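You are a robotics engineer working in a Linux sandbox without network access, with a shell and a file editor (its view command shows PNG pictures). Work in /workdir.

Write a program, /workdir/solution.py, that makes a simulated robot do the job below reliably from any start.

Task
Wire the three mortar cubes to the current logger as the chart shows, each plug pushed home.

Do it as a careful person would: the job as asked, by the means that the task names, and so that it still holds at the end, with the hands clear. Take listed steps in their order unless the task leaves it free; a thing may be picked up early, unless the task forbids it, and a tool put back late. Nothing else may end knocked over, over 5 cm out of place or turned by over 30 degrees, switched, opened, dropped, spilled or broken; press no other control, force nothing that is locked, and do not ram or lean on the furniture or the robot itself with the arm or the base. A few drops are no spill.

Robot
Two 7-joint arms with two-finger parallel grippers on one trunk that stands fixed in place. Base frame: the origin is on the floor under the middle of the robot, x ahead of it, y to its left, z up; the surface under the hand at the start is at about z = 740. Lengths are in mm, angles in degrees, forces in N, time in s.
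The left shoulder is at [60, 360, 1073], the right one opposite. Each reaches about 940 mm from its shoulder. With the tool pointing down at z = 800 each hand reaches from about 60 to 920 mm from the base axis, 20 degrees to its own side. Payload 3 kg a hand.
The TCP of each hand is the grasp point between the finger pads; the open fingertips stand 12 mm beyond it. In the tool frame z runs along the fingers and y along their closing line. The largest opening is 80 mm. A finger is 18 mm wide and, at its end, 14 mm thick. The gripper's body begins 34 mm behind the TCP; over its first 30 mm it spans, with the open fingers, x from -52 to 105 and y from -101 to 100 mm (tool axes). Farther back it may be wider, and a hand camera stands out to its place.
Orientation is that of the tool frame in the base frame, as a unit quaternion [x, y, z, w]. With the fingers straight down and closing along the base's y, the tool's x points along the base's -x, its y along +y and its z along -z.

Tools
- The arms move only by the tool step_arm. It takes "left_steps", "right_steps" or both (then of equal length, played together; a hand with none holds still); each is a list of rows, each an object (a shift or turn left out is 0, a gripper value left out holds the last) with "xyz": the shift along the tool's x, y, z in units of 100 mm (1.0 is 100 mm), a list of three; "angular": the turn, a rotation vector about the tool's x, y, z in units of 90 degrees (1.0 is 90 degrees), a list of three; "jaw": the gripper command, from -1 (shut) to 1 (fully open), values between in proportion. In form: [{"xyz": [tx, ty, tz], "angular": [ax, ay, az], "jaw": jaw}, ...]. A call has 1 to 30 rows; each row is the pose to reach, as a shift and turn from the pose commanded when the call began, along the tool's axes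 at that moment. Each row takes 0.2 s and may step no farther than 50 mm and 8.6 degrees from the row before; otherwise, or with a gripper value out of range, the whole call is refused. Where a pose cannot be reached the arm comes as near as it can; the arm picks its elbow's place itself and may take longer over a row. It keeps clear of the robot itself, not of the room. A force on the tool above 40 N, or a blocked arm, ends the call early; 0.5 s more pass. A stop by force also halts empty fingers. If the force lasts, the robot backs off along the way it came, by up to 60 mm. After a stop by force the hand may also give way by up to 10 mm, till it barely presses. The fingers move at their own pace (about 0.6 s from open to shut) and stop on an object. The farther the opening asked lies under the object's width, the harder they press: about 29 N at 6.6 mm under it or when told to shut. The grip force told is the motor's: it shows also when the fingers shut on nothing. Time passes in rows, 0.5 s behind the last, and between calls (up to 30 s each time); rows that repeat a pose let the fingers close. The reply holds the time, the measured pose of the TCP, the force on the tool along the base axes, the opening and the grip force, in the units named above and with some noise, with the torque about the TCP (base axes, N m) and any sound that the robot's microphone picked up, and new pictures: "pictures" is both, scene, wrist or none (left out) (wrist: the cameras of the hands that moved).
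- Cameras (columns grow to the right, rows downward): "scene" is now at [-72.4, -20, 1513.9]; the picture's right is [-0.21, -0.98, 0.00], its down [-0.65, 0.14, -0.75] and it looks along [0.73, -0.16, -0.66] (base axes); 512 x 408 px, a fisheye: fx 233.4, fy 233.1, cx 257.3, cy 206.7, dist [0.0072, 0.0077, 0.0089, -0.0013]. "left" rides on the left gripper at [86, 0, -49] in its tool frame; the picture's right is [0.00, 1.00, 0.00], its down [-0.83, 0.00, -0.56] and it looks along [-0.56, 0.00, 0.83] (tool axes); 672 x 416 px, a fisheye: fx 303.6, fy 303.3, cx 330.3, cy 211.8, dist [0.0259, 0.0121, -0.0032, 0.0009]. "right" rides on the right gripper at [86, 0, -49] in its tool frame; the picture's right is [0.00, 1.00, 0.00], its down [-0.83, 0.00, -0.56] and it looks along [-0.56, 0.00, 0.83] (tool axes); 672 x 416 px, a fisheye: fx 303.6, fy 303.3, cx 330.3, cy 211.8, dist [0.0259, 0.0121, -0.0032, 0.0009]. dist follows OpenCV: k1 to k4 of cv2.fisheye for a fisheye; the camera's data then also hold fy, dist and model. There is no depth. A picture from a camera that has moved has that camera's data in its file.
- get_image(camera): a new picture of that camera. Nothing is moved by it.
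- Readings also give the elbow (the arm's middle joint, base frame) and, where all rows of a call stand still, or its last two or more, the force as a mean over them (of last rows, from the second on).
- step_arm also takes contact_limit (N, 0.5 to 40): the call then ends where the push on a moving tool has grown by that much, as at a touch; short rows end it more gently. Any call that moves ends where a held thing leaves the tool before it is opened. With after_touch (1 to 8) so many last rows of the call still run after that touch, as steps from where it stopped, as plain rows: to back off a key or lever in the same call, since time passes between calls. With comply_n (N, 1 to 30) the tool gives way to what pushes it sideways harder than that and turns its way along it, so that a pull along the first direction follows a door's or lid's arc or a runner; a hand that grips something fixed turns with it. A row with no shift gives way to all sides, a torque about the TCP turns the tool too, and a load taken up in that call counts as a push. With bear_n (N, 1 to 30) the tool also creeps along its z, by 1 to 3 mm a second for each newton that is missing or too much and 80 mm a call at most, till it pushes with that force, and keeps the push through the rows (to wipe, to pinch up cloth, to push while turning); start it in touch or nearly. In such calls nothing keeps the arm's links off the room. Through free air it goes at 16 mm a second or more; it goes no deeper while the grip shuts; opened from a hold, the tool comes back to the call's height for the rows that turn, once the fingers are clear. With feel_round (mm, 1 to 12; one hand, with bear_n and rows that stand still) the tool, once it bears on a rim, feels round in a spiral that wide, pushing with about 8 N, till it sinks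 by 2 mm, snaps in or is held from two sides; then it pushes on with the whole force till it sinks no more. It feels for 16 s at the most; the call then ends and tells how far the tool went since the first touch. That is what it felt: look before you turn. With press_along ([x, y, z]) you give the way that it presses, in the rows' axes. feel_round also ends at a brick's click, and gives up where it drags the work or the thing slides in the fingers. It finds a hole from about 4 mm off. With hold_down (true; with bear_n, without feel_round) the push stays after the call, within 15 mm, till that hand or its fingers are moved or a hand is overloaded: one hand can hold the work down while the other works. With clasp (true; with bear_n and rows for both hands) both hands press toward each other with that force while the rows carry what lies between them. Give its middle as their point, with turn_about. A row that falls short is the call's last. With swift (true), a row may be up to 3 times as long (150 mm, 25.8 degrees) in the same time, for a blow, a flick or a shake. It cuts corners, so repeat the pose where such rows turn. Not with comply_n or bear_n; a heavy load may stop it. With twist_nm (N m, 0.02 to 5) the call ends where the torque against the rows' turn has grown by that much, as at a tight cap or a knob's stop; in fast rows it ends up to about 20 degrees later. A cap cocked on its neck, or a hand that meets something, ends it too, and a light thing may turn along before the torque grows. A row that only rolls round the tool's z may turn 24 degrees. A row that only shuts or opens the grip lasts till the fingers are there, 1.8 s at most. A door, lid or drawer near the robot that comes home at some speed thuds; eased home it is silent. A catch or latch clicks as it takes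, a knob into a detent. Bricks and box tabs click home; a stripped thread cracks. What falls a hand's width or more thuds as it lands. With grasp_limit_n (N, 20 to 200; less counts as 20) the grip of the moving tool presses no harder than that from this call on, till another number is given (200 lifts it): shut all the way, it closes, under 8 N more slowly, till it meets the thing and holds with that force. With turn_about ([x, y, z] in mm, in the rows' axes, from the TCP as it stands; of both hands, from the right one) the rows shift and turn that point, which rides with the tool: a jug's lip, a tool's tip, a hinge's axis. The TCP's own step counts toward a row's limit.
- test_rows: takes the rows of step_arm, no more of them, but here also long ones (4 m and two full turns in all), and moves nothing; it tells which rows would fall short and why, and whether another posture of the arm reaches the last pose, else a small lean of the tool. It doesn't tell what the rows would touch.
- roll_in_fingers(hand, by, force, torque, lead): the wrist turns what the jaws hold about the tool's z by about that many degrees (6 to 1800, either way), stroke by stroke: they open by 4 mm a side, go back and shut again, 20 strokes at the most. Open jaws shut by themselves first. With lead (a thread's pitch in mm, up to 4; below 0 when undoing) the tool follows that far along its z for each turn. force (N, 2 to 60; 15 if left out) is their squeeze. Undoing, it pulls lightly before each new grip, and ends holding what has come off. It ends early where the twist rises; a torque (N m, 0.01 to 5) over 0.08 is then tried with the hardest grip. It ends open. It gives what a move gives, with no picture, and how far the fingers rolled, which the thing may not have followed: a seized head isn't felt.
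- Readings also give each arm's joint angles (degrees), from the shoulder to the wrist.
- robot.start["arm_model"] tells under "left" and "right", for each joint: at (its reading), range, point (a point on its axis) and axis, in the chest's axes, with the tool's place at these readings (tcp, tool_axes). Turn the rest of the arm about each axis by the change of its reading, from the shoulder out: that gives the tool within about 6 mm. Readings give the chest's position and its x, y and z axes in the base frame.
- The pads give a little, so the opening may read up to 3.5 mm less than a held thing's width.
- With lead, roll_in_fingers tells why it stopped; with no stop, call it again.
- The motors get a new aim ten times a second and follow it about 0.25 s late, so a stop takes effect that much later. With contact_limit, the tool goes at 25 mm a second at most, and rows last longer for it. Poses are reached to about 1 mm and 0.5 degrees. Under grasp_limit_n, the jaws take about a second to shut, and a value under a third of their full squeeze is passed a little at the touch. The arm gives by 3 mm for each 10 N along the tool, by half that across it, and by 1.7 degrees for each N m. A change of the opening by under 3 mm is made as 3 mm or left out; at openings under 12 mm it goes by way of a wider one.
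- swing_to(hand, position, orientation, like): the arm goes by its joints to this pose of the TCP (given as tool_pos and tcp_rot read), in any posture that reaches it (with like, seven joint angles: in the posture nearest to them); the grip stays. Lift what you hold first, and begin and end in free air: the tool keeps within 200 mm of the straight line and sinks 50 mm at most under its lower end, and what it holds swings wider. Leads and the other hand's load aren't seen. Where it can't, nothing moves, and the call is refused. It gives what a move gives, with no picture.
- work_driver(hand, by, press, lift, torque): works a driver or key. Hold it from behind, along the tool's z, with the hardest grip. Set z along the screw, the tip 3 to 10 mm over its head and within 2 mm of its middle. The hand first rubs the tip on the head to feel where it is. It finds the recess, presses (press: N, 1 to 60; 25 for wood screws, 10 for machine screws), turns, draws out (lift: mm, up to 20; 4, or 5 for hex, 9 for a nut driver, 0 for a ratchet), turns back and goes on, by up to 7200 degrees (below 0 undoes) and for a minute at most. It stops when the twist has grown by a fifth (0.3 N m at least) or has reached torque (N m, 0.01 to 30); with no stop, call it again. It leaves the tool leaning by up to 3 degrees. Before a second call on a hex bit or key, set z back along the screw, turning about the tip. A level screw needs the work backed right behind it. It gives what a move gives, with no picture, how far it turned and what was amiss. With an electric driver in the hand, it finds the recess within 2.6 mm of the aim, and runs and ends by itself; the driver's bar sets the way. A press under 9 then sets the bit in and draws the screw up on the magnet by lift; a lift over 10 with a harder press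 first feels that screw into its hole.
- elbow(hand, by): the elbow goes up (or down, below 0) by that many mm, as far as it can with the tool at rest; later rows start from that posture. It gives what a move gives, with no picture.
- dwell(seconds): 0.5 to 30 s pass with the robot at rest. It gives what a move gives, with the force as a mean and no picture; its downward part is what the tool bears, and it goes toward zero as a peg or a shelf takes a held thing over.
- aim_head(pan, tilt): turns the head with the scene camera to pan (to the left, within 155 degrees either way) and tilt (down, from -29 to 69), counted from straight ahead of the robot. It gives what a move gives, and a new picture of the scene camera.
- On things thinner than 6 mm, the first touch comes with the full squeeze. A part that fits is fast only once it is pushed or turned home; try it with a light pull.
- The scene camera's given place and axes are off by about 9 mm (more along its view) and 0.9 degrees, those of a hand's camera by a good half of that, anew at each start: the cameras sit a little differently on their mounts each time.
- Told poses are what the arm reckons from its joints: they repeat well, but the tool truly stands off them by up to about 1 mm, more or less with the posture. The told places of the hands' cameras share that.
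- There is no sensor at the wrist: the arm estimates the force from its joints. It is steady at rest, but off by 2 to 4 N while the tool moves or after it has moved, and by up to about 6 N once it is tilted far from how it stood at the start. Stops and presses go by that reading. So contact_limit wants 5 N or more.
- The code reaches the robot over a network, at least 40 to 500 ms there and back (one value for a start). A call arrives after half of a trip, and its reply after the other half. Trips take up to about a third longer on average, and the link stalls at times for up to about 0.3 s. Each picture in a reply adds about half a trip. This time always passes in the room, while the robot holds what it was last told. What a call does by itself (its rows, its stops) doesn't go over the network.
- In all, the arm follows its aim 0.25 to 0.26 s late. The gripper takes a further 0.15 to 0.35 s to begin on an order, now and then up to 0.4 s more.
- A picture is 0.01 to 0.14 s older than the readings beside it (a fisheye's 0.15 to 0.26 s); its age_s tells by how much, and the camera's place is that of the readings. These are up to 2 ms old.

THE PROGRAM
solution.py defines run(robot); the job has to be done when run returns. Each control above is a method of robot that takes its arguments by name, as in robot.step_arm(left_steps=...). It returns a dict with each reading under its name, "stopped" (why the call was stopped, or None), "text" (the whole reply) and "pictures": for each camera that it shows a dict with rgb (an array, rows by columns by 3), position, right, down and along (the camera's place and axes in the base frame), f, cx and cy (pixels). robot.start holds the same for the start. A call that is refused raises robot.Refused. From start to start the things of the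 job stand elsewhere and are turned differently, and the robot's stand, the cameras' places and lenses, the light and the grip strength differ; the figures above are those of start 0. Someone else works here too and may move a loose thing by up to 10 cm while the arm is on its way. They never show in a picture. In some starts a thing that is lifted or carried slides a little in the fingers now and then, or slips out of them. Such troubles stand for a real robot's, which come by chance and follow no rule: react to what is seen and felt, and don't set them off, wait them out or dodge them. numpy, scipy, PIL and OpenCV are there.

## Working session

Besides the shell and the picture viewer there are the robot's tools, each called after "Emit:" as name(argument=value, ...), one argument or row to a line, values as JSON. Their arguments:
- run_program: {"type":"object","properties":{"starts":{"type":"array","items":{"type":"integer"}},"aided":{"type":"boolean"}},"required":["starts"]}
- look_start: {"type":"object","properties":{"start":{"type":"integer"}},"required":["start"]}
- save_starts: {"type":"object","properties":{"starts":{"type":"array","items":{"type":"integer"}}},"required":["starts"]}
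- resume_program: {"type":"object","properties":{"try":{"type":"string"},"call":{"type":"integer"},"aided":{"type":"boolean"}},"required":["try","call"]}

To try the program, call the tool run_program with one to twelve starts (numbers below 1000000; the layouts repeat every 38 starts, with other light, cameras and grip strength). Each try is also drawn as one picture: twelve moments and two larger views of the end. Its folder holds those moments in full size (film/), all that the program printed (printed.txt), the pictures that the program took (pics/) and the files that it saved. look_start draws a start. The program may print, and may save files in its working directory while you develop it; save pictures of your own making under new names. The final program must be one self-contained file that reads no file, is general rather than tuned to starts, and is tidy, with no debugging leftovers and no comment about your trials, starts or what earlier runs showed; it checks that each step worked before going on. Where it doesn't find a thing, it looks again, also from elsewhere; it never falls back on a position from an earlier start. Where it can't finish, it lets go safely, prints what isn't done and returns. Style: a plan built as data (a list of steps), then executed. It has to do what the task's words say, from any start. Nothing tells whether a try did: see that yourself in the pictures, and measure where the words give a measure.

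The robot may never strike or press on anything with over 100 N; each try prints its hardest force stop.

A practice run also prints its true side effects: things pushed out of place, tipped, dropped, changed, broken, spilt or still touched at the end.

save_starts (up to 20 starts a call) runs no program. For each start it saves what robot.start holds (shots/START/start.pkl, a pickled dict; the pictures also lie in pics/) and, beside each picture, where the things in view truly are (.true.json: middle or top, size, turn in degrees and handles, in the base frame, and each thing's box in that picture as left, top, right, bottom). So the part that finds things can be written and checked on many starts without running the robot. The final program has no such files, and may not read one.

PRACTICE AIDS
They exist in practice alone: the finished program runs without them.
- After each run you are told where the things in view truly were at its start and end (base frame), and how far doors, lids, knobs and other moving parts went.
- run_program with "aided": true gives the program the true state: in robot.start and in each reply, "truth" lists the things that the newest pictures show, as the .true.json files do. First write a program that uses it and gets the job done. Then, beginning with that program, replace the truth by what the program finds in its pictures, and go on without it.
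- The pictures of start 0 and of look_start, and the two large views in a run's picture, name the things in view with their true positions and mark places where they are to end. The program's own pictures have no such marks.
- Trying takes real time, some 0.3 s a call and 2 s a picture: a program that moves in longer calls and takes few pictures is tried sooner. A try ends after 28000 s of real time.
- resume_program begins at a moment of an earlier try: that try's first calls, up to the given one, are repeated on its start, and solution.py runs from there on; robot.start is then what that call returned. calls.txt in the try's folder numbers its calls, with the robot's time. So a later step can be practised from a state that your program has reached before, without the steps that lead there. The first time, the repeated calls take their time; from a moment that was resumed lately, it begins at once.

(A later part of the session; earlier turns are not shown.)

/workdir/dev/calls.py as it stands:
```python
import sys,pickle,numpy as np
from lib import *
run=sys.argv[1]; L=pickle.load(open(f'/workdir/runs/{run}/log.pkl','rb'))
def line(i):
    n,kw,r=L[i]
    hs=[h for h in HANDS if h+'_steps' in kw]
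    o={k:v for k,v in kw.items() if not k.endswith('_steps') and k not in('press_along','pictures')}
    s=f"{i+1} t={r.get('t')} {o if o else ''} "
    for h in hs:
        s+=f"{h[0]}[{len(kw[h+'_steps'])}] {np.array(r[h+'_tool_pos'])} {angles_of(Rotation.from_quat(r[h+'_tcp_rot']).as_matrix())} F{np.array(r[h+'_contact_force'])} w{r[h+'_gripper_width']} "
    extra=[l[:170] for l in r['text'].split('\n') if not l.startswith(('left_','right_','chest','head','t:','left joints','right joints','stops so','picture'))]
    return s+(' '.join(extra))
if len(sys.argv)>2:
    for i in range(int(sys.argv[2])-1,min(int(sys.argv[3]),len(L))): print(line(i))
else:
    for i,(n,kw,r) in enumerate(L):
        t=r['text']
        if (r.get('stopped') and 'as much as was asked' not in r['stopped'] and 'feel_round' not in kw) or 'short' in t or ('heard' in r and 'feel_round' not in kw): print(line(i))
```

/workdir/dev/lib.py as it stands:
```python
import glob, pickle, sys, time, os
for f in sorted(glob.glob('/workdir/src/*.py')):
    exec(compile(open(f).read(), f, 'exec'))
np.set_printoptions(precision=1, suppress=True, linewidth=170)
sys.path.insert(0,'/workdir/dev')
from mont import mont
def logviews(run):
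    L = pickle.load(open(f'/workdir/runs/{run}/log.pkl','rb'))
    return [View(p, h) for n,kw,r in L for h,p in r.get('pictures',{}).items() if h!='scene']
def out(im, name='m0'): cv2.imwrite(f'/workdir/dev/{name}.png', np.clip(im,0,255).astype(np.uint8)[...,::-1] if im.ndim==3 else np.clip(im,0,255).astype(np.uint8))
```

Emit:
run_program(
  starts=[0,5,7,10,1,2],
  aided=true,
)

```text
start 0: the program ran to its end; ended at 1635 s after 612 calls; force stops 6, the hardest at 121 N; side effects: none; picture: runs/010_start0/film.png
truly, at the start (base frame, mm): red lead middle [423.0, 198.0, 742.0]; red plug middle [421.0, 4.0, 746.0], turned 6.0 degrees; red plug middle [461.0, 8.0, 746.0], turned 6.0 degrees; black lead middle [524.0, 205.0, 742.0]; black plug middle [515.0, 12.0, 746.0], turned 3.0 degrees; black plug middle [555.0, 14.0, 746.0], turned 3.0 degrees; red lead middle [624.0, 194.0, 742.0]; red plug middle [610.0, 11.0, 746.0], turned -14.0 degrees; red plug middle [648.0, 1.0, 746.0], turned -14.0 degrees; black lead middle [537.0, -249.0, 742.0]; black plug middle [520.0, -56.0, 746.0], turned -1.0 degrees; black plug middle [560.0, -56.0, 746.0], turned 0.0 degrees; red lead middle [512.0, -339.0, 743.0]; red plug middle [509.0, -145.0, 746.0], turned -5.0 degrees; red plug middle [549.0, -149.0, 746.0], turned -5.0 degrees; black lead middle [598.0, -373.0, 742.0]
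truly, at the end (base frame, mm): red lead middle [592.0, 144.0, 766.0]; red plug middle [705.0, -53.0, 780.0], turned 90.0 degrees; red plug middle [705.0, 295.0, 800.0], turned 90.0 degrees; black lead middle [552.0, 73.0, 756.0]; black plug middle [705.0, -97.0, 780.0], turned 146.0 degrees; black plug middle [705.0, 251.0, 800.0], turned 124.0 degrees; red lead middle [535.0, -18.0, 754.0]; red plug middle [705.0, -147.0, 780.0], turned -95.0 degrees; red plug middle [698.0, 155.0, 800.0], turned 130.0 degrees; black lead middle [564.0, -112.0, 756.0]; black plug middle [703.0, 111.0, 800.0], turned 79.0 degrees; black plug middle [705.0, -191.0, 780.0], turned -87.0 degrees; red lead middle [590.0, -127.0, 766.0]; red plug middle [705.0, -284.0, 800.0], turned -108.0 degrees; red plug middle [705.0, 41.0, 780.0], turned 89.0 degrees; black lead middle [536.0, -168.0, 757.0]
all six leads are plugged home

start 5: the program ran to its end; ended at 731 s after 306 calls; force stops 1, the hardest at 82 N; side effects: none; picture: runs/010_start5/film.png
truly, at the start (base frame, mm): red lead middle [411.0, 235.0, 742.0]; red plug middle [401.0, 42.0, 746.0], turned 3.0 degrees; red plug middle [441.0, 44.0, 746.0], turned 3.0 degrees; black lead middle [580.0, 232.0, 742.0]; black plug middle [502.0, 55.0, 746.0], turned -17.0 degrees; black plug middle [540.0, 42.0, 746.0], turned -17.0 degrees; red lead middle [668.0, 284.0, 785.0]; red plug middle [597.0, 131.0, 746.0], turned -30.0 degrees; red plug middle [631.0, 110.0, 746.0], turned -26.0 degrees; black lead middle [425.0, -305.0, 742.0]; black plug middle [399.0, -113.0, 746.0], turned 2.0 degrees; black plug middle [439.0, -112.0, 746.0], turned 2.0 degrees; red lead middle [616.0, -316.0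, 742.0]; red plug middle [510.0, -155.0, 746.0], turned 28.0 degrees; red plug middle [545.0, -136.0, 746.0], turned 28.0 degrees; black lead middle [640.0, -230.0, 743.0]
truly, at the end (base frame, mm): red lead middle [539.0, 51.0, 761.0]; red plug middle [705.0, -105.0, 780.0], turned 158.0 degrees; red plug middle [705.0, 217.0, 800.0], turned -90.0 degrees; black lead middle [597.0, 149.0, 765.0]; black plug middle [705.0, -55.0, 780.0], turned 121.0 degrees; black plug middle [705.0, 323.0, 800.0], turned 93.0 degrees; red lead middle [549.0, 151.0, 756.0]; red plug middle [705.0, -11.0, 780.0], turned 122.0 degrees; red plug middle [705.0, 367.0, 800.0], turned 90.0 degrees; black lead middle [540.0, -131.0, 760.0]; black plug middle [705.0, 39.0, 780.0], turned -86.0 degrees; black plug middle [705.0, -318.0, 800.0], turned -88.0 degrees; red lead middle [550.0, -107.0, 754.0]; red plug middle [705.0, 83.0, 780.0], turned -82.0 degrees; red plug middle [705.0, -274.0, 800.0], turned -88.0 degrees; black lead middle [535.0, 19.0, 757.0]
all six leads are plugged home

start 7: the program ran to its end; ended at 1001 s after 386 calls; force stops 4, the hardest at 609 N; side effects: none; picture: runs/010_start7/film.png
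truly, at the start (base frame, mm): red lead middle [502.0, 194.0, 742.0]; red plug middle [525.0, 2.0, 746.0], turned 14.0 degrees; red plug middle [564.0, 11.0, 746.0], turned 13.0 degrees; black lead middle [677.0, 182.0, 742.0]; black plug middle [606.0, 2.0, 746.0], turned -15.0 degrees; black plug middle [644.0, -9.0, 746.0], turned -15.0 degrees; red lead middle [730.0, 153.0, 743.0]; red plug middle [719.0, -30.0, 746.0], turned -14.0 degrees; red plug middle [757.0, -40.0, 746.0], turned -13.0 degrees; black lead middle [437.0, -222.0, 638.0]; black plug middle [519.0, -127.0, 746.0], turned 139.0 degrees; black plug middle [541.0, -157.0, 746.0], turned 141.0 degrees; red lead middle [639.0, -412.0, 742.0]; red plug middle [597.0, -223.0, 746.0], turned 7.0 degrees; red plug middle [636.0, -218.0, 746.0], turned 7.0 degrees; black lead middle [723.0, -324.0, 742.0]
truly, at the end (base frame, mm): red lead middle [645.0, 133.0, 759.0]; red plug middle [805.0, -55.0, 780.0], turned 96.0 degrees; red plug middle [805.0, 324.0, 800.0], turned -97.0 degrees; black lead middle [751.0, 100.0, 761.0]; black plug middle [805.0, -99.0, 780.0], turned -136.0 degrees; black plug middle [805.0, 280.0, 800.0], turned -89.0 degrees; red lead middle [640.0, 26.0, 753.0]; red plug middle [805.0, -149.0, 780.0], turned -173.0 degrees; red plug middle [805.0, 152.0, 800.0], turned -119.0 degrees; black lead middle [535.0, -231.0, 729.0]; black plug middle [520.0, -122.0, 747.0], turned 94.0 degrees; black plug middle [805.0, -193.0, 780.0], turned 90.0 degrees; red lead middle [638.0, -125.0, 758.0]; red plug middle [805.0, 39.0, 780.0], turned -86.0 degrees; red plug middle [805.0, -287.0, 800.0], turned 89.0 degrees; black lead middle [705.0, -86.0, 762.0]
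not done: plug a black lead into cube B (a place was out of reach)

start 10: the program ran to its end; ended at 2348 s after 859 calls; force stops 3, the hardest at 138 N; side effects: lg logger was pushed out of place; picture: runs/010_start10/film.png
truly, at the start (base frame, mm): red lead middle [471.0, 226.0, 742.0]; red plug middle [394.0, 49.0, 746.0], turned -17.0 degrees; red plug middle [432.0, 37.0, 746.0], turned -13.0 degrees; black lead middle [385.0, 128.0, 743.0]; black plug middle [414.0, -57.0, 746.0], turned 13.0 degrees; black plug middle [453.0, -47.0, 746.0], turned 13.0 degrees; red lead middle [564.0, 152.0, 742.0]; red plug middle [509.0, -34.0, 746.0], turned -10.0 degrees; red plug middle [548.0, -41.0, 746.0], turned -10.0 degrees; black lead middle [441.0, -323.0, 742.0]; black plug middle [388.0, -137.0, 746.0], turned 10.0 degrees; black plug middle [427.0, -130.0, 746.0], turned 10.0 degrees; red lead middle [535.0, -433.0, 742.0]; red plug middle [476.0, -249.0, 746.0], turned 12.0 degrees; red plug middle [515.0, -241.0, 746.0], turned 17.0 degrees; black lead middle [565.0, -301.0, 744.0]
truly, at the end (base frame, mm): red lead middle [489.0, 293.0, 742.0]; red plug middle [321.0, 165.0, 746.0], turned -47.0 degrees; red plug middle [370.0, 192.0, 746.0], turned 105.0 degrees; black lead middle [528.0, 261.0, 766.0]; red lead middle [493.0, 280.0, 755.0]; red plug middle [654.0, 216.0, 800.0], turned 158.0 degrees; black lead middle [446.0, -321.0, 742.0]; black plug middle [385.0, -135.0, 746.0], turned 11.0 degrees; black plug middle [399.0, -139.0, 746.0], turned 27.0 degrees; red lead middle [474.0, 104.0, 770.0]; red plug middle [564.0, -134.0, 800.0], turned -108.0 degrees; black lead middle [428.0, 181.0, 756.0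]; wired mortar cube middle [607.0, -192.0, 801.0], turned -125.0 degrees; current logger middle [529.0, 107.0, 781.0], turned 172.0 degrees; wired mortar cube middle [723.0, 326.0, 801.0], turned -90.0 degrees
not done: plug a black lead into cube A (the sockets of the logger were not found again); plug a red lead into channel 2 of the logger (the sockets of the logger were not found again); plug a red lead into cube A (the sockets of the logger were not found again); plug a black lead into channel 1 of the logger (the sockets of the logger were not found again); plug a black lead into cube C (the sockets of the logger were not found again)

start 1: the program ran to its end; ended at 700 s after 282 calls; force stops 4, the hardest at 207 N; side effects: none; picture: runs/010_start1/film.png
truly, at the start (base frame, mm): red lead middle [455.0, 171.0, 742.0]; red plug middle [413.0, -18.0, 746.0], turned -6.0 degrees; red plug middle [453.0, -23.0, 746.0], turned -6.0 degrees; black lead middle [630.0, 263.0, 743.0]; black plug middle [513.0, 108.0, 746.0], turned -16.0 degrees; black plug middle [550.0, 90.0, 746.0], turned -30.0 degrees; red lead middle [611.0, 199.0, 743.0]; red plug middle [621.0, 17.0, 746.0], turned 8.0 degrees; red plug middle [664.0, 3.0, 746.0], turned 10.0 degrees; black lead middle [420.0, -186.0, 741.0]; black plug middle [524.0, -23.0, 746.0], turned -38.0 degrees; black plug middle [556.0, -48.0, 746.0], turned -38.0 degrees; red lead middle [461.0, -433.0, 742.0]; red plug middle [518.0, -248.0, 746.0], turned -23.0 degrees; red plug middle [555.0, -264.0, 746.0], turned -23.0 degrees; black lead middle [659.0, -327.0, 742.0]
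truly, at the end (base frame, mm): red lead middle [535.0, 7.0, 759.0]; red plug middle [705.0, -146.0, 780.0], turned 90.0 degrees; red plug middle [705.0, 169.0, 800.0], turned 91.0 degrees; black lead middle [549.0, 109.0, 757.0]; black plug middle [705.0, -96.0, 780.0], turned -96.0 degrees; black plug middle [705.0, 255.0, 800.0], turned -132.0 degrees; red lead middle [561.0, 126.0, 755.0]; red plug middle [705.0, -52.0, 780.0], turned 123.0 degrees; red plug middle [705.0, 299.0, 800.0], turned 90.0 degrees; black lead middle [623.0, -70.0, 780.0]; black plug middle [705.0, 125.0, 800.0], turned 50.0 degrees; black plug middle [705.0, -190.0, 780.0], turned 86.0 degrees; red lead middle [549.0, -130.0, 759.0]; red plug middle [705.0, 42.0, 780.0], turned -88.0 degrees; red plug middle [705.0, -271.0, 800.0], turned -77.0 degrees; black lead middle [537.0, -169.0, 755.0]
all six leads are plugged home

start 2: the program ran to its end; ended at 1163 s after 459 calls; force stops 0; side effects: lg plug4a on the floor; lg plug4b on the floor; picture: runs/010_start2/film.png
truly, at the start (base frame, mm): red lead middle [544.0, 253.0, 743.0]; red plug middle [476.0, 71.0, 746.0], turned -14.0 degrees; red plug middle [516.0, 63.0, 746.0], turned -9.0 degrees; black lead middle [574.0, 169.0, 743.0]; black plug middle [516.0, -23.0, 746.0], turned -7.0 degrees; black plug middle [558.0, -14.0, 746.0], turned -4.0 degrees; red lead middle [623.0, 171.0, 743.0]; red plug middle [647.0, -21.0, 746.0], turned 10.0 degrees; red plug middle [686.0, -12.0, 746.0], turned 15.0 degrees; black lead middle [390.0, -249.0, 652.0]; black plug middle [481.0, -148.0, 746.0], turned 138.0 degrees; black plug middle [504.0, -177.0, 746.0], turned 132.0 degrees; red lead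 middle [581.0, -375.0, 742.0]; red plug middle [557.0, -183.0, 746.0], turned 1.0 degrees; red plug middle [597.0, -182.0, 746.0], turned 1.0 degrees; black lead middle [668.0, -332.0, 742.0]
truly, at the end (base frame, mm): red lead middle [647.0, 124.0, 778.0]; red plug middle [755.0, -67.0, 780.0], turned -96.0 degrees; red plug middle [755.0, 285.0, 800.0], turned 83.0 degrees; black lead middle [652.0, 97.0, 772.0]; black plug middle [755.0, -111.0, 780.0], turned -105.0 degrees; black plug middle [755.0, 242.0, 800.0], turned 101.0 degrees; red lead middle [626.0, 52.0, 760.0]; red plug middle [755.0, -161.0, 780.0], turned 96.0 degrees; red plug middle [755.0, 163.0, 800.0], turned -98.0 degrees; black lead middle [384.0, -277.0, 7.0]; black plug middle [253.0, -441.0, 6.0], turned 95.0 degrees; red lead middle [587.0, -148.0, 757.0]; red plug middle [755.0, 27.0, 780.0], turned -83.0 degrees; red plug middle [755.0, -294.0, 800.0], turned -88.0 degrees; black lead middle [586.0, -177.0, 756.0]; black plug middle [755.0, -17.0, 780.0], turned -81.0 degrees
not done: plug a black lead into cube B (the plug was not found); plug a black lead into channel 3 of the logger (the plug was not found)
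```

```bash
cd /workdir; ls runs/010_start1; cat runs/010_start1/notes.txt; cd dev; python3 calls.py 010_start1
```

```text
audit.pkl
calls.txt
film
film.png
log.pkl
notes.txt
pics
printed.txt
solution.py
things [(([691. , -73.5, 778.8]), 1.5), (([693.5, 287.6, 797.9]), -5.4), (([704.1, 142.7, 798.5]), 1.6), (([ 703. , -305. ,  799.2]), 7.0)]
 straighten right [-31.7, -42.3, 23.1, 155.9, 16.9, 64.8, -21.6] [-6.6, -39.0, -0.2, 156.4, -0.2, 62.6, -6.9] [0.1 0.2 0.3] None
 straighten left [19.9, -42.2, -24.8, 155.3, -18.0, 65.3, 8.6] [-6.5, -38.8, -0.3, 156.2, -0.2, 62.7, -6.8] [ 0.2 -0.2 -0.3] None
 push the logger right way 160.0 went 19.9 stopped in row 29 (right hand): the force on the tool changed by as much as
seat the logger slid 19.9 [709.7 -72.3 778.8] 0.1 due 0 t 50.3 call 18
 push cube A left way 85.0 went 15.8 stopped in row 25 (left hand): the force on the tool changed by as much as 
 drag [-4.  10.7 -0.5] [-1.  -2.1 -0.2] stopped in row 3 (left hand): the force on the tool passed its limit at 40 
seat cube A slid 15.8 [709.7 277.6 797.9] -0.7 due 0 t 69.0 call 26
 push cube C right way 160.0 went 6.4 stopped in row 18 (right hand): the force on the tool passed its limit at 2
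 drag [ -3.5 -16.8   1.2] [-0.4  1.  -0.5] stopped in row 3 (right hand): the force on the tool passed its limit at 55
seat cube C slid 7.4 [ 707.8 -297.4  799.2] 2.8 due 4 t 85.7 call 34
 push cube B left way 75.0 went 6.6 stopped in row 20 (left hand): the force on the tool changed by as much as 
seat cube B slid 6.6 [709.7 146.6 798.5] 0.2 due 0 t 101.3 call 41
 push cube C right way 160.0 went 2.7 stopped in row 18 (right hand): the force on the tool changed by as much as
seat cube C slid 5.6 [ 708.8 -292.4  799.2] 0.1 due 0 t 116.8 call 48
 straighten left [4.0, 23.4, 24.2, 97.5, -1.0, 77.2, 28.3] [25.1, 21.4, -0.3, 97.7, 7.8, 77.2, 22.0] [-0.4  0.1  0.5] None
plug red 2 [619.7  25.4] -78 seen True -> the logger 2 t 121.7 call 50
 inspect 0.99 off [-0.1 -0.3  0. ] -0.5
 choice rake left cost 0.84 trouble 0.04 tilt 20.0 yaw 0
 rake [638.8  36.8 745.5] 20.0 touch 0.6 way 36
plug red 2 [573.7  19. ] -98 seen True -> the logger 2 t 142.8 call 60
 inspect 0.99 off [ 0.6 -0.4  0. ] 1.0
 choice plug left cost 0.16 trouble 0.0 tilt 10.0 yaw -98
 hover 0.98 [ 3.9 -1.4  0. ] -1.0
 touch 0.4 rise 0.0 opening 22.0 width 10.3
 carried {0, 2, 3, 4, 5} [-0.2 -1.7 -0. ] 0.1 w 10.3 F [-0.1  0.9  1.2] side False
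 feel 4 [25.9 -0.1 -5.4] [-0.2 -8.1  0.9] snap [18.6, -0.7, 0.2] [-2.   0.5  1.5] 10.3 hand): the force on the tool passed 
 glare 0.24
plug red 3 [662.9  10.7] -90 seen True -> cube A 0 t 185.4 call 75
 inspect 0.98 off [1.4 0.  0. ] 0.0
 choice rake left cost 0.86 trouble 0.06 tilt 30.0 yaw 0
 rake [682.8  22.7 745.5] 30.0 touch 0.5 way 76
 straighten left [45.5, 23.5, -23.8, 96.9, 16.1, 79.0, 16.5] [25.2, 21.8, -0.2, 97.2, 7.9, 77.6, 22.0] [ 0.3 -0.1  0.3] None
plug red 3 [571.8  14.6] -120 seen True -> cube A 0 t 210.4 call 86
 inspect 0.95 off [-0.1  0.4  0. ] -1.0
 choice plug left cost 0.61 trouble 0.43 tilt 10.0 yaw -122
 hover 0.89 [ 4.5 -1.7  0. ] 0.0
 touch 3.6 rise 3.8 opening 22.0 width 9.9
 carried {0, 1} [ 0.7 -0.1 -0. ] -0.6 w 9.9 F [ 0.1 -2.5  1.4] side False
 feel 4 [18.1 -0.4 -1.4] [ 0.2 -4.7 -0.1] snap [19.4, -1.3, 1.5] [-4.3  0.1  2.4] 9.9 hand): it sank and bears again, or i
 glare 0.28
plug black 10 [ 589.5 -154.4] 104 seen True -> the logger 1 t 251.8 call 102
 inspect 0.82 off [1.9 0.6 0. ] 2.0
 choice plug right cost 0.17 trouble 0.0 tilt 10.0 yaw 106
 hover 0.86 [2.4 0.8 0. ] -1.5
 touch 12.5 rise 0.0 opening 22.0 width 21.7
SETBACK a plug could not be taken call 110
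plug black 10 [ 590.  -155.5] 105 seen True -> the logger 1 t 274.5 call 112
 inspect 0.83 off [1.1 1.2 0. ] 1.0
 choice plug right cost 0.64 trouble 0.07 tilt 10.0 yaw 106
 hover 0.86 [1.8 0.7 0. ] -1.0
 touch 0.3 rise 0.0 opening 22.0 width 10.3
 carried {0, 1, 3, 4, 5} [1.5 1.2 0. ] 0.0 w 10.3 F [0.7 0.4 0.1] side False
 feel 4 [19.2 -1.   0.2] [-0.1 -1.7 -1. ] snap [17.3, -0.2, 1.4] [-1.1  0.8  0.3] 10.3  hand): it sank and bears again, or 
 glare 0.29
plug black 11 [ 633.9 -142.3] 114 seen True -> cube C 1 t 313.8 call 127
 inspect 0.79 off [-0.7  3.   0. ] 0.0
 choice rake right cost 0.84 trouble 0.04 tilt 20.0 yaw 0
 rake [ 663.7 -150.3  745.5] 20.0 touch 0.1 way 52
plug black 11 [ 579.1 -136.3] 119 seen True -> cube C 1 t 337.7 call 137
 inspect 0.82 off [0.5 1.7 0. ] 0.0
 choice plug right cost 0.18 trouble 0.0 tilt 10.0 yaw 119
 hover 0.83 [2.7 0.8 0. ] 0.0
 touch 0.5 rise 0.0 opening 22.0 width 10.3
 carried {0, 1} [1.2 0.2 0. ] 0.0 w 10.3 F [2.7 1.6 1.3] side False
 feel 4 [20.1 -1.1  0.6] [-0.1 -0.6 -0.1] snap [16.7, -0.4, 0.7] [-2.4 -1.8  2.8] 10.3  hand): it sank and bears again, or 
 glare 0.33
 not shown cube A moved 1.7
plug black 6 [516.8 113.2] -118 seen True -> the logger 3 t 383.5 call 155
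 inspect 0.77 off [-0.4 -0.1  0. ] -0.5
 choice plug left cost 0.52 trouble 0.34 tilt 10.0 yaw -119
 hover 0.63 [ 3.  -1.9  0. ] 1.5
 touch 3.4 rise 3.8 opening 22.0 width 9.9
 carried {0, 1, 3, 4, 5} [-0.8 -2.3  0. ] 0.1 w 9.9 F [0.2 0.8 1. ] side False
 feel 4 [20.   0.9  0.4] [ 0.1 -1.8  1.9] snap [18.5, 0.4, 3.4] [-0.4  0.6  0.3] 9.9 hand): it sank and bears again, or i
 glare 0.2
 not shown cube A moved 0.5
plug black 7 [553.6  69.5] -142 seen True -> cube A 1 t 427.8 call 172
 inspect 0.76 off [0.5 0.8 0. ] 0.0
 choice plug left cost 0.21 trouble 0.0 tilt 10.0 yaw -142
 hover 0.79 [-2.5 -3.2  0. ] -1.0
 touch 0.4 rise 0.0 opening 22.0 width 10.3
 backing out
 carried {0, 1} [ 0.4 -0.   0. ] -0.6 w 10.3 F [1.4 0.9 1.1] side False
 feel 4 [13.   1.2 -0.1] [-0.  -3.  -0.1] snap [18.8, 1.1, 2.5] [-2.7  0.6  3.3] 10.3 hand): it sank and bears again, or i
 glare 0.22
plug black 9 [519.  -30.7] 52 seen True -> cube B 1 t 470.2 call 189
 inspect 0.9 off [0.4 0.1 0. ] 0.0
 choice plug left cost 0.11 trouble 0.0 tilt 10.0 yaw 52
 hover 0.95 [ 1.8 -0.   0. ] -1.0
 touch 0.7 rise 0.0 opening 22.0 width 10.3
 carried {0, 1} [0.7 0.1 0. ] 0.3 w 10.3 F [ 0.1 -1.2  0.6] side False
 feel 4 [18.8  0.5  1.2] [ 0.  -1.5  0.6] snap [18.2, 0.5, 3.1] [-6.1  1.7  4.3] 10.3 hand): it sank and bears again, or i
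 glare 0.26
plug black 8 [557.9 -60.2] 36 seen True -> the logger 5 t 509.2 call 204
 inspect 0.55 off [0.2 1.2 0. ] 1.0
 choice plug right cost 0.47 trouble 0.38 tilt 10.0 yaw 38
 hover 0.58 [1.8 0.7 0. ] -1.5
 touch 3.6 rise 3.8 opening 22.0 width 10.3
 carried {0, 1, 2, 3, 4, 5} [-0.8  1.1  0. ] 0.2 w 10.3 F [ 1.4  0.  -0.2] side False
 feel 4 [20.2 -1.3 -1.4] [-0.6 -3.3 -0.9] snap [13.5, 0.1, 0.5] [-1.5 -1.3  1.4] 9.9  hand): it sank and bears again, or 
 glare 0.29
plug red 0 [ 506.6 -254. ] 58 seen True -> the logger 0 t 546.9 call 219
 inspect 0.97 off [1.7 1.7 0. ] 0.0
 choice plug right cost 0.11 trouble 0.0 tilt 10.0 yaw 58
 hover 0.99 [1.5 1.3 0. ] 0.0
 touch 0.3 rise 0.0 opening 22.0 width 10.3
 carried {0, 2, 3, 4, 5} [0.8 1.5 0. ] 0.1 w 10.3 F [ 1.1 -0.2 -1.2] side False
 feel 4 [20.6 -0.9  0.7] [-0.3 -0.9 -0.8] snap [16.9, -0.5, 0.4] [-1.7 -0.6 -1.1] 10.3  hand): it sank and bears again, or 
 glare 0.36
plug red 1 [ 561.9 -274.3] -5 seen True -> cube C 0 t 584.0 call 234
 inspect 0.97 off [0.1 1.  0. ] 0.0
 choice plug right cost 0.5 trouble 0.45 tilt 10.0 yaw -5
 hover 0.96 [-0.3  1.4  0. ] -1.0
 touch 3.5 rise 3.8 opening 22.0 width 9.9
 carried {0, 1} [-0.7  0.3  0. ] 0.0 w 9.9 F [ 1.4 -0.6  1.6] side False
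 feel 4 [19.7 -1.  -2.7] [ 0.1 -4.2 -0.5] snap [13.0, -0.3, 0.9] [-0.8 -1.6  1.5] 9.9  hand): it sank and bears again, or 
 glare 0.35
plug red 4 [418.9 -10.9] -96 seen True -> the logger 4 t 618.6 call 249
 inspect 0.79 off [-0.8  0.1  0. ] 1.5
 choice plug left cost 0.41 trouble 0.25 tilt 10.0 yaw -95
 hover 0.5 [ 3.  -1.7  0. ] -0.5
 touch 0.6 rise 3.8 opening 22.0 width 9.9
 backing out
 carried {0, 2, 3, 4, 5} [-0.  -3.1  0. ] 0.1 w 9.9 F [-0.7  0.3  0.9] side False
 feel 4 [20.5  0.7 -0.2] [-0.5 -1.7  1.4] snap [17.8, 0.7, 0.9] [ 0.9 -0.1  1.7] 9.9 hand): it sank and bears again, or i
 glare 0.25
plug red 5 [459.9 -15.6] -106 seen True -> cube B 0 t 657.8 call 265
 inspect 0.99 off [-0.3  1.   0. ] 0.0
 choice plug left cost 0.17 trouble 0.0 tilt 10.0 yaw -106
 hover 0.98 [ 1.5 -0.3  0. ] 0.5
 touch 0.4 rise 0.0 opening 22.0 width 10.6
 carried {0, 1} [ 0.5 -0.1  0. ] 0.3 w 10.6 F [-0.6 -0.5 -0.2] side False
 feel 4 [21.2  0.9 -1.9] [-0.3 -3.1  0.3] snap [18.7, 0.9, 0.2] [0.7 1.5 1.9] 10.6 hand): it sank and bears again, or i
 glare 0.32
23 t=64.6 {'bear_n': 14} l[14] [696.4 281.4 819.3] [-4.8 24.5  0.3] F[-1.  -2.1 -0.2] w5.7 stopped in row 3 (left hand): the force on the tool passed its limit at 40 N (the readings are from after the stop); the commanded pose is now the measured one
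30 t=79.7 {'contact_limit': 18.0} r[30] [ 696.3 -304.6  841.8] [ 6.5 25.4 -1.2] F[ 1.7 -0.4  0.1] w0.0 stopped in row 18 (right hand): the force on the tool passed its limit at 207 N (the readings are from after the stop); the commanded pose is now the measured one
31 t=81.0 {'bear_n': 14} r[14] [ 698.  -304.2  843. ] [ 6.  24.6 -0.3] F[-0.4  1.  -0.5] w0.0 stopped in row 3 (right hand): the force on the tool passed its limit at 55 N (the readings are from after the stop); the commanded pose is now the measured one
```

```bash
cd /workdir/dev; for s in 0 5 7 10 2; do echo == $s; python3 calls.py 010_start$s | cut -c1-420; done
```

```text
== 0
24 t=64.7 {'bear_n': 14} r[14] [ 697.6 -295.3  821.3] [ 3.  24.5 -0.4] F[-1.9 -3.4  0.5] w0.0 stopped in row 1 (right hand): the force on the tool passed its limit at 40 N (the readings are from after the stop); the commanded pose is now the measured one
63 t=163.2 {'bear_n': 30.0, 'feel_round': 4} l[10] [ 700.4 -147.7  792.5] [-0.2  7.1  1.9] F[-10.3   6.    5. ] w10.1 left hand out of reach, approached as far as the arm can: row 10 (row 10: the arm is stretched; short by 0.0 mm and 0.0 degrees) the left tool went since the first touch: [21.9, 0.2, 0.3] heard: snap stopped in row 10 (left hand): it sank and bears again, or is held from two sides; the commanded pose 
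165 t=412.9 {'bear_n': 30.0, 'feel_round': 4} r[10] [701.7 123.8 810.5] [ 0.1  1.1 -1.5] F[-5.8 -3.6  1.9] w10.1 right hand out of reach, approached as far as the arm can: row 10 (row 10: the arm is stretched; short by 0.0 mm and 0.0 degrees) the right tool went since the first touch: [32.2, -2.3, 0.3] heard: snap stopped in row 10 (right hand): it sank and bears again, or is held from two sides; the commanded pose i
269 t=662.6 {'contact_limit': 25.0} r[30] [694.7 -31.7 801.9] [ 4.5 24.8 -0. ] F[-2.7 -2.6  0.2] w0.0 stopped in row 20 (right hand): the force on the tool passed its limit at 121 N (the readings are from after the stop); the commanded pose is now the measured one
305 t=741.7 {'contact_limit': 5.0} r[11] [ 434.1 -214.   753.9] [78.6  9.9 -0.1] F[ 0.9 -2.2  1.9] w22.2 stopped in row 11 (right hand): the force on the tool passed its limit at 40 N (the readings are from after the stop); the commanded pose is now the measured one
332 t=827.0 {'contact_limit': 5.0} l[11] [598.3  47.2 755. ] [-32.9  22.1  -0.1] F[-0.7  0.7  0.1] w21.8 stopped in row 11 (left hand): the force on the tool passed its limit at 40 N (the readings are from after the stop); the commanded pose is now the measured one
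== 5
25 t=65.2 {'contact_limit': 9.89876552616825} r[30] [ 691.3 -264.4  825.9] [-12.8  24.8  -0.3] F[-5.8  1.1  7.7] w3.1 stopped in row 4 (right hand): the force on the tool passed its limit at 82 N (the readings are from after the stop); the commanded pose is now the measured one
182 t=438.2  l[17] [590.5 127.5 999.4] [  0.  -17.9   0.2] F[-2.  -0.4 -1.6] w79.8 r[17] [ 590.6 -192.4  999.6] [  0.3 -18.1   0.2] F[ 1.7  0.  -1.2] w80.1 heard: thud
== 7
23 t=68.5 {'contact_limit': 5.0} l[29] [794.5 148.7 820.6] [-8.1 24.5  0.1] F[ 0.  -2.9  0.4] w0.0 stopped in row 4 (left hand): the force on the tool passed its limit at 609 N (the readings are from after the stop); the commanded pose is now the measured one
24 t=69.8 {'bear_n': 14} l[14] [795.  146.4 818.1] [-6.9 24.6  0.1] F[-0.8 -0.4  0.6] w0.0 stopped in row 3 (left hand): the force on the tool passed its limit at 40 N (the readings are from after the stop); the commanded pose is now the measured one
326 t=864.1  l[5] [729.7  72.2 999. ] [  0.  -17.9   0.1] F[-0.8 -1.9 -1.3] w79.7 r[5] [ 730.4 -271.2  999.6] [  0.1 -18.1  -0.1] F[ 0.4  0.5 -0.5] w80.0 left hand out of reach, approached as far as the arm can: row 3 (row 3: the arm is stretched; short by 24.0 mm and 0.0 degrees)
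329 t=871.3  l[5] [ 729.7   72.  1000. ] [ -0.  -17.9  -0.2] F[ 0.2 -1.5 -2.3] w79.7 r[5] [ 730.9 -270.  1000.6] [ -0.2 -17.9   0.1] F[-0.4 -1.3 -0.7] w80.0 left hand out of reach, approached as far as the arm can: row 3 (row 3: the arm is stretched; short by 24.0 mm and 0.0 degrees)
332 t=878.5  l[5] [729.4  72.7 999.6] [ -0.1 -17.9   0.3] F[-0.7 -2.4 -0.6] w79.7 r[5] [ 730.3 -270.1  999.9] [  0.3 -17.8   0.2] F[ 1.4 -1.1 -1.5] w80.0 left hand out of reach, approached as far as the arm can: row 3 (row 3: the arm is stretched; short by 24.0 mm and 0.0 degrees)
335 t=885.8  l[5] [729.8  71.4 999.8] [ -0.  -17.9  -0.2] F[ 0.8 -1.6 -0.8] w79.7 r[5] [ 730.8 -271.4 1000.2] [ -0.  -18.2  -0.2] F[ 0.4 -0.9 -0.6] w80.0 left hand out of reach, approached as far as the arm can: row 3 (row 3: the arm is stretched; short by 22.0 mm and 0.0 degrees)
338 t=893.3  l[5] [729.   71.  999.9] [  0.1 -18.1   0.1] F[ 0.2 -1.9 -2.6] w79.7 r[5] [ 730.8 -270.7  999.9] [  0.  -17.9   0.2] F[-0.3 -0.7 -0.6] w80.0 left hand out of reach, approached as far as the arm can: row 3 (row 3: the arm is stretched; short by 22.0 mm and 0.0 degrees)
341 t=899.2  l[5] [729.8  71.8 999.7] [  0.  -17.8   0. ] F[ 0.3 -2.3 -1.5] w79.7 r[5] [ 730.3 -271.8 1000. ] [ -0.2 -17.8  -0.3] F[ 1.1 -0.7  0.5] w80.0 left hand out of reach, approached as far as the arm can: row 3 (row 3: the arm is stretched; short by 22.0 mm and 0.0 degrees)
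344 t=905.6  l[5] [ 729.9   72.1 1000.2] [  0.  -17.9   0. ] F[ 0.2 -0.9 -2.3] w79.7 r[5] [ 730.6 -271.   999.8] [ -0.  -17.9   0.5] F[-0.5 -0.2 -0.4] w80.0 left hand out of reach, approached as far as the arm can: row 3 (row 3: the arm is stretched; short by 24.0 mm and 0.0 degrees)
347 t=912.2  l[5] [729.2  70.4 999.2] [  0.  -17.9   0. ] F[-0.1 -2.4 -1.8] w79.7 r[5] [ 730.3 -271.5  999.9] [  0.1 -18.2  -0.2] F[ 2.  -1.4 -0.9] w80.0 left hand out of reach, approached as far as the arm can: row 3 (row 3: the arm is stretched; short by 22.0 mm and 0.0 degrees)
350 t=918.1  l[5] [729.1  71.  999.8] [  0.  -17.9   0. ] F[-1.5 -2.2 -1.5] w79.7 r[5] [ 730.6 -270.7 1000.4] [ -0.1 -17.8   0.1] F[-0.3  0.7 -0.3] w80.0 left hand out of reach, approached as far as the arm can: row 3 (row 3: the arm is stretched; short by 22.0 mm and 0.0 degrees)
353 t=924.0  l[5] [729.8  71.8 999.7] [  0.  -17.9   0. ] F[ 0.3 -2.6 -0.3] w79.7 r[5] [ 730.7 -271.7  999.5] [ -0.1 -18.1  -0.1] F[-0.3  0.2 -1.6] w80.0 left hand out of reach, approached as far as the arm can: row 3 (row 3: the arm is stretched; short by 24.0 mm and 0.0 degrees)
374 t=970.3 {'contact_limit': 5.0} r[11] [ 511.3 -220.5  753.7] [ 8.2 10.  -0. ] F[-1.9 -0.7  1.6] w22.2 stopped in row 11 (right hand): the force on the tool passed its limit at 40 N (the readings are from after the stop); the commanded pose is now the measured one
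== 10
24 t=76.7 {'contact_limit': 25.0} r[30] [642.4 -99.2 801.2] [-1.8 24.7  0.2] F[-1.4 -1.1  0.7] w0.0 stopped in row 30 (right hand): the force on the tool passed its limit at 86 N (the readings are from after the stop); the commanded pose is now the measured one
48 t=136.6 {'contact_limit': 18.0} l[30] [645.9 317.2 825.2] [ 4.6 24.6  0.1] F[-3.2  4.8  0.7] w4.9 stopped in row 17 (left hand): the force on the tool passed its limit at 138 N (the readings are from after the stop); the commanded pose is now the measured one
== 2
356 t=909.2  r[8] [ 464.  -310.3  815.7] [57.1  4.  -0.3] F[0.4 0.6 1.3] w2.6 heard: thud, thud
361 t=917.5  r[4] [ 463.4 -310.2  805.8] [57.1  3.9 -0.3] F[-0.3  0.2  0.9] w22.6 heard: thud
```

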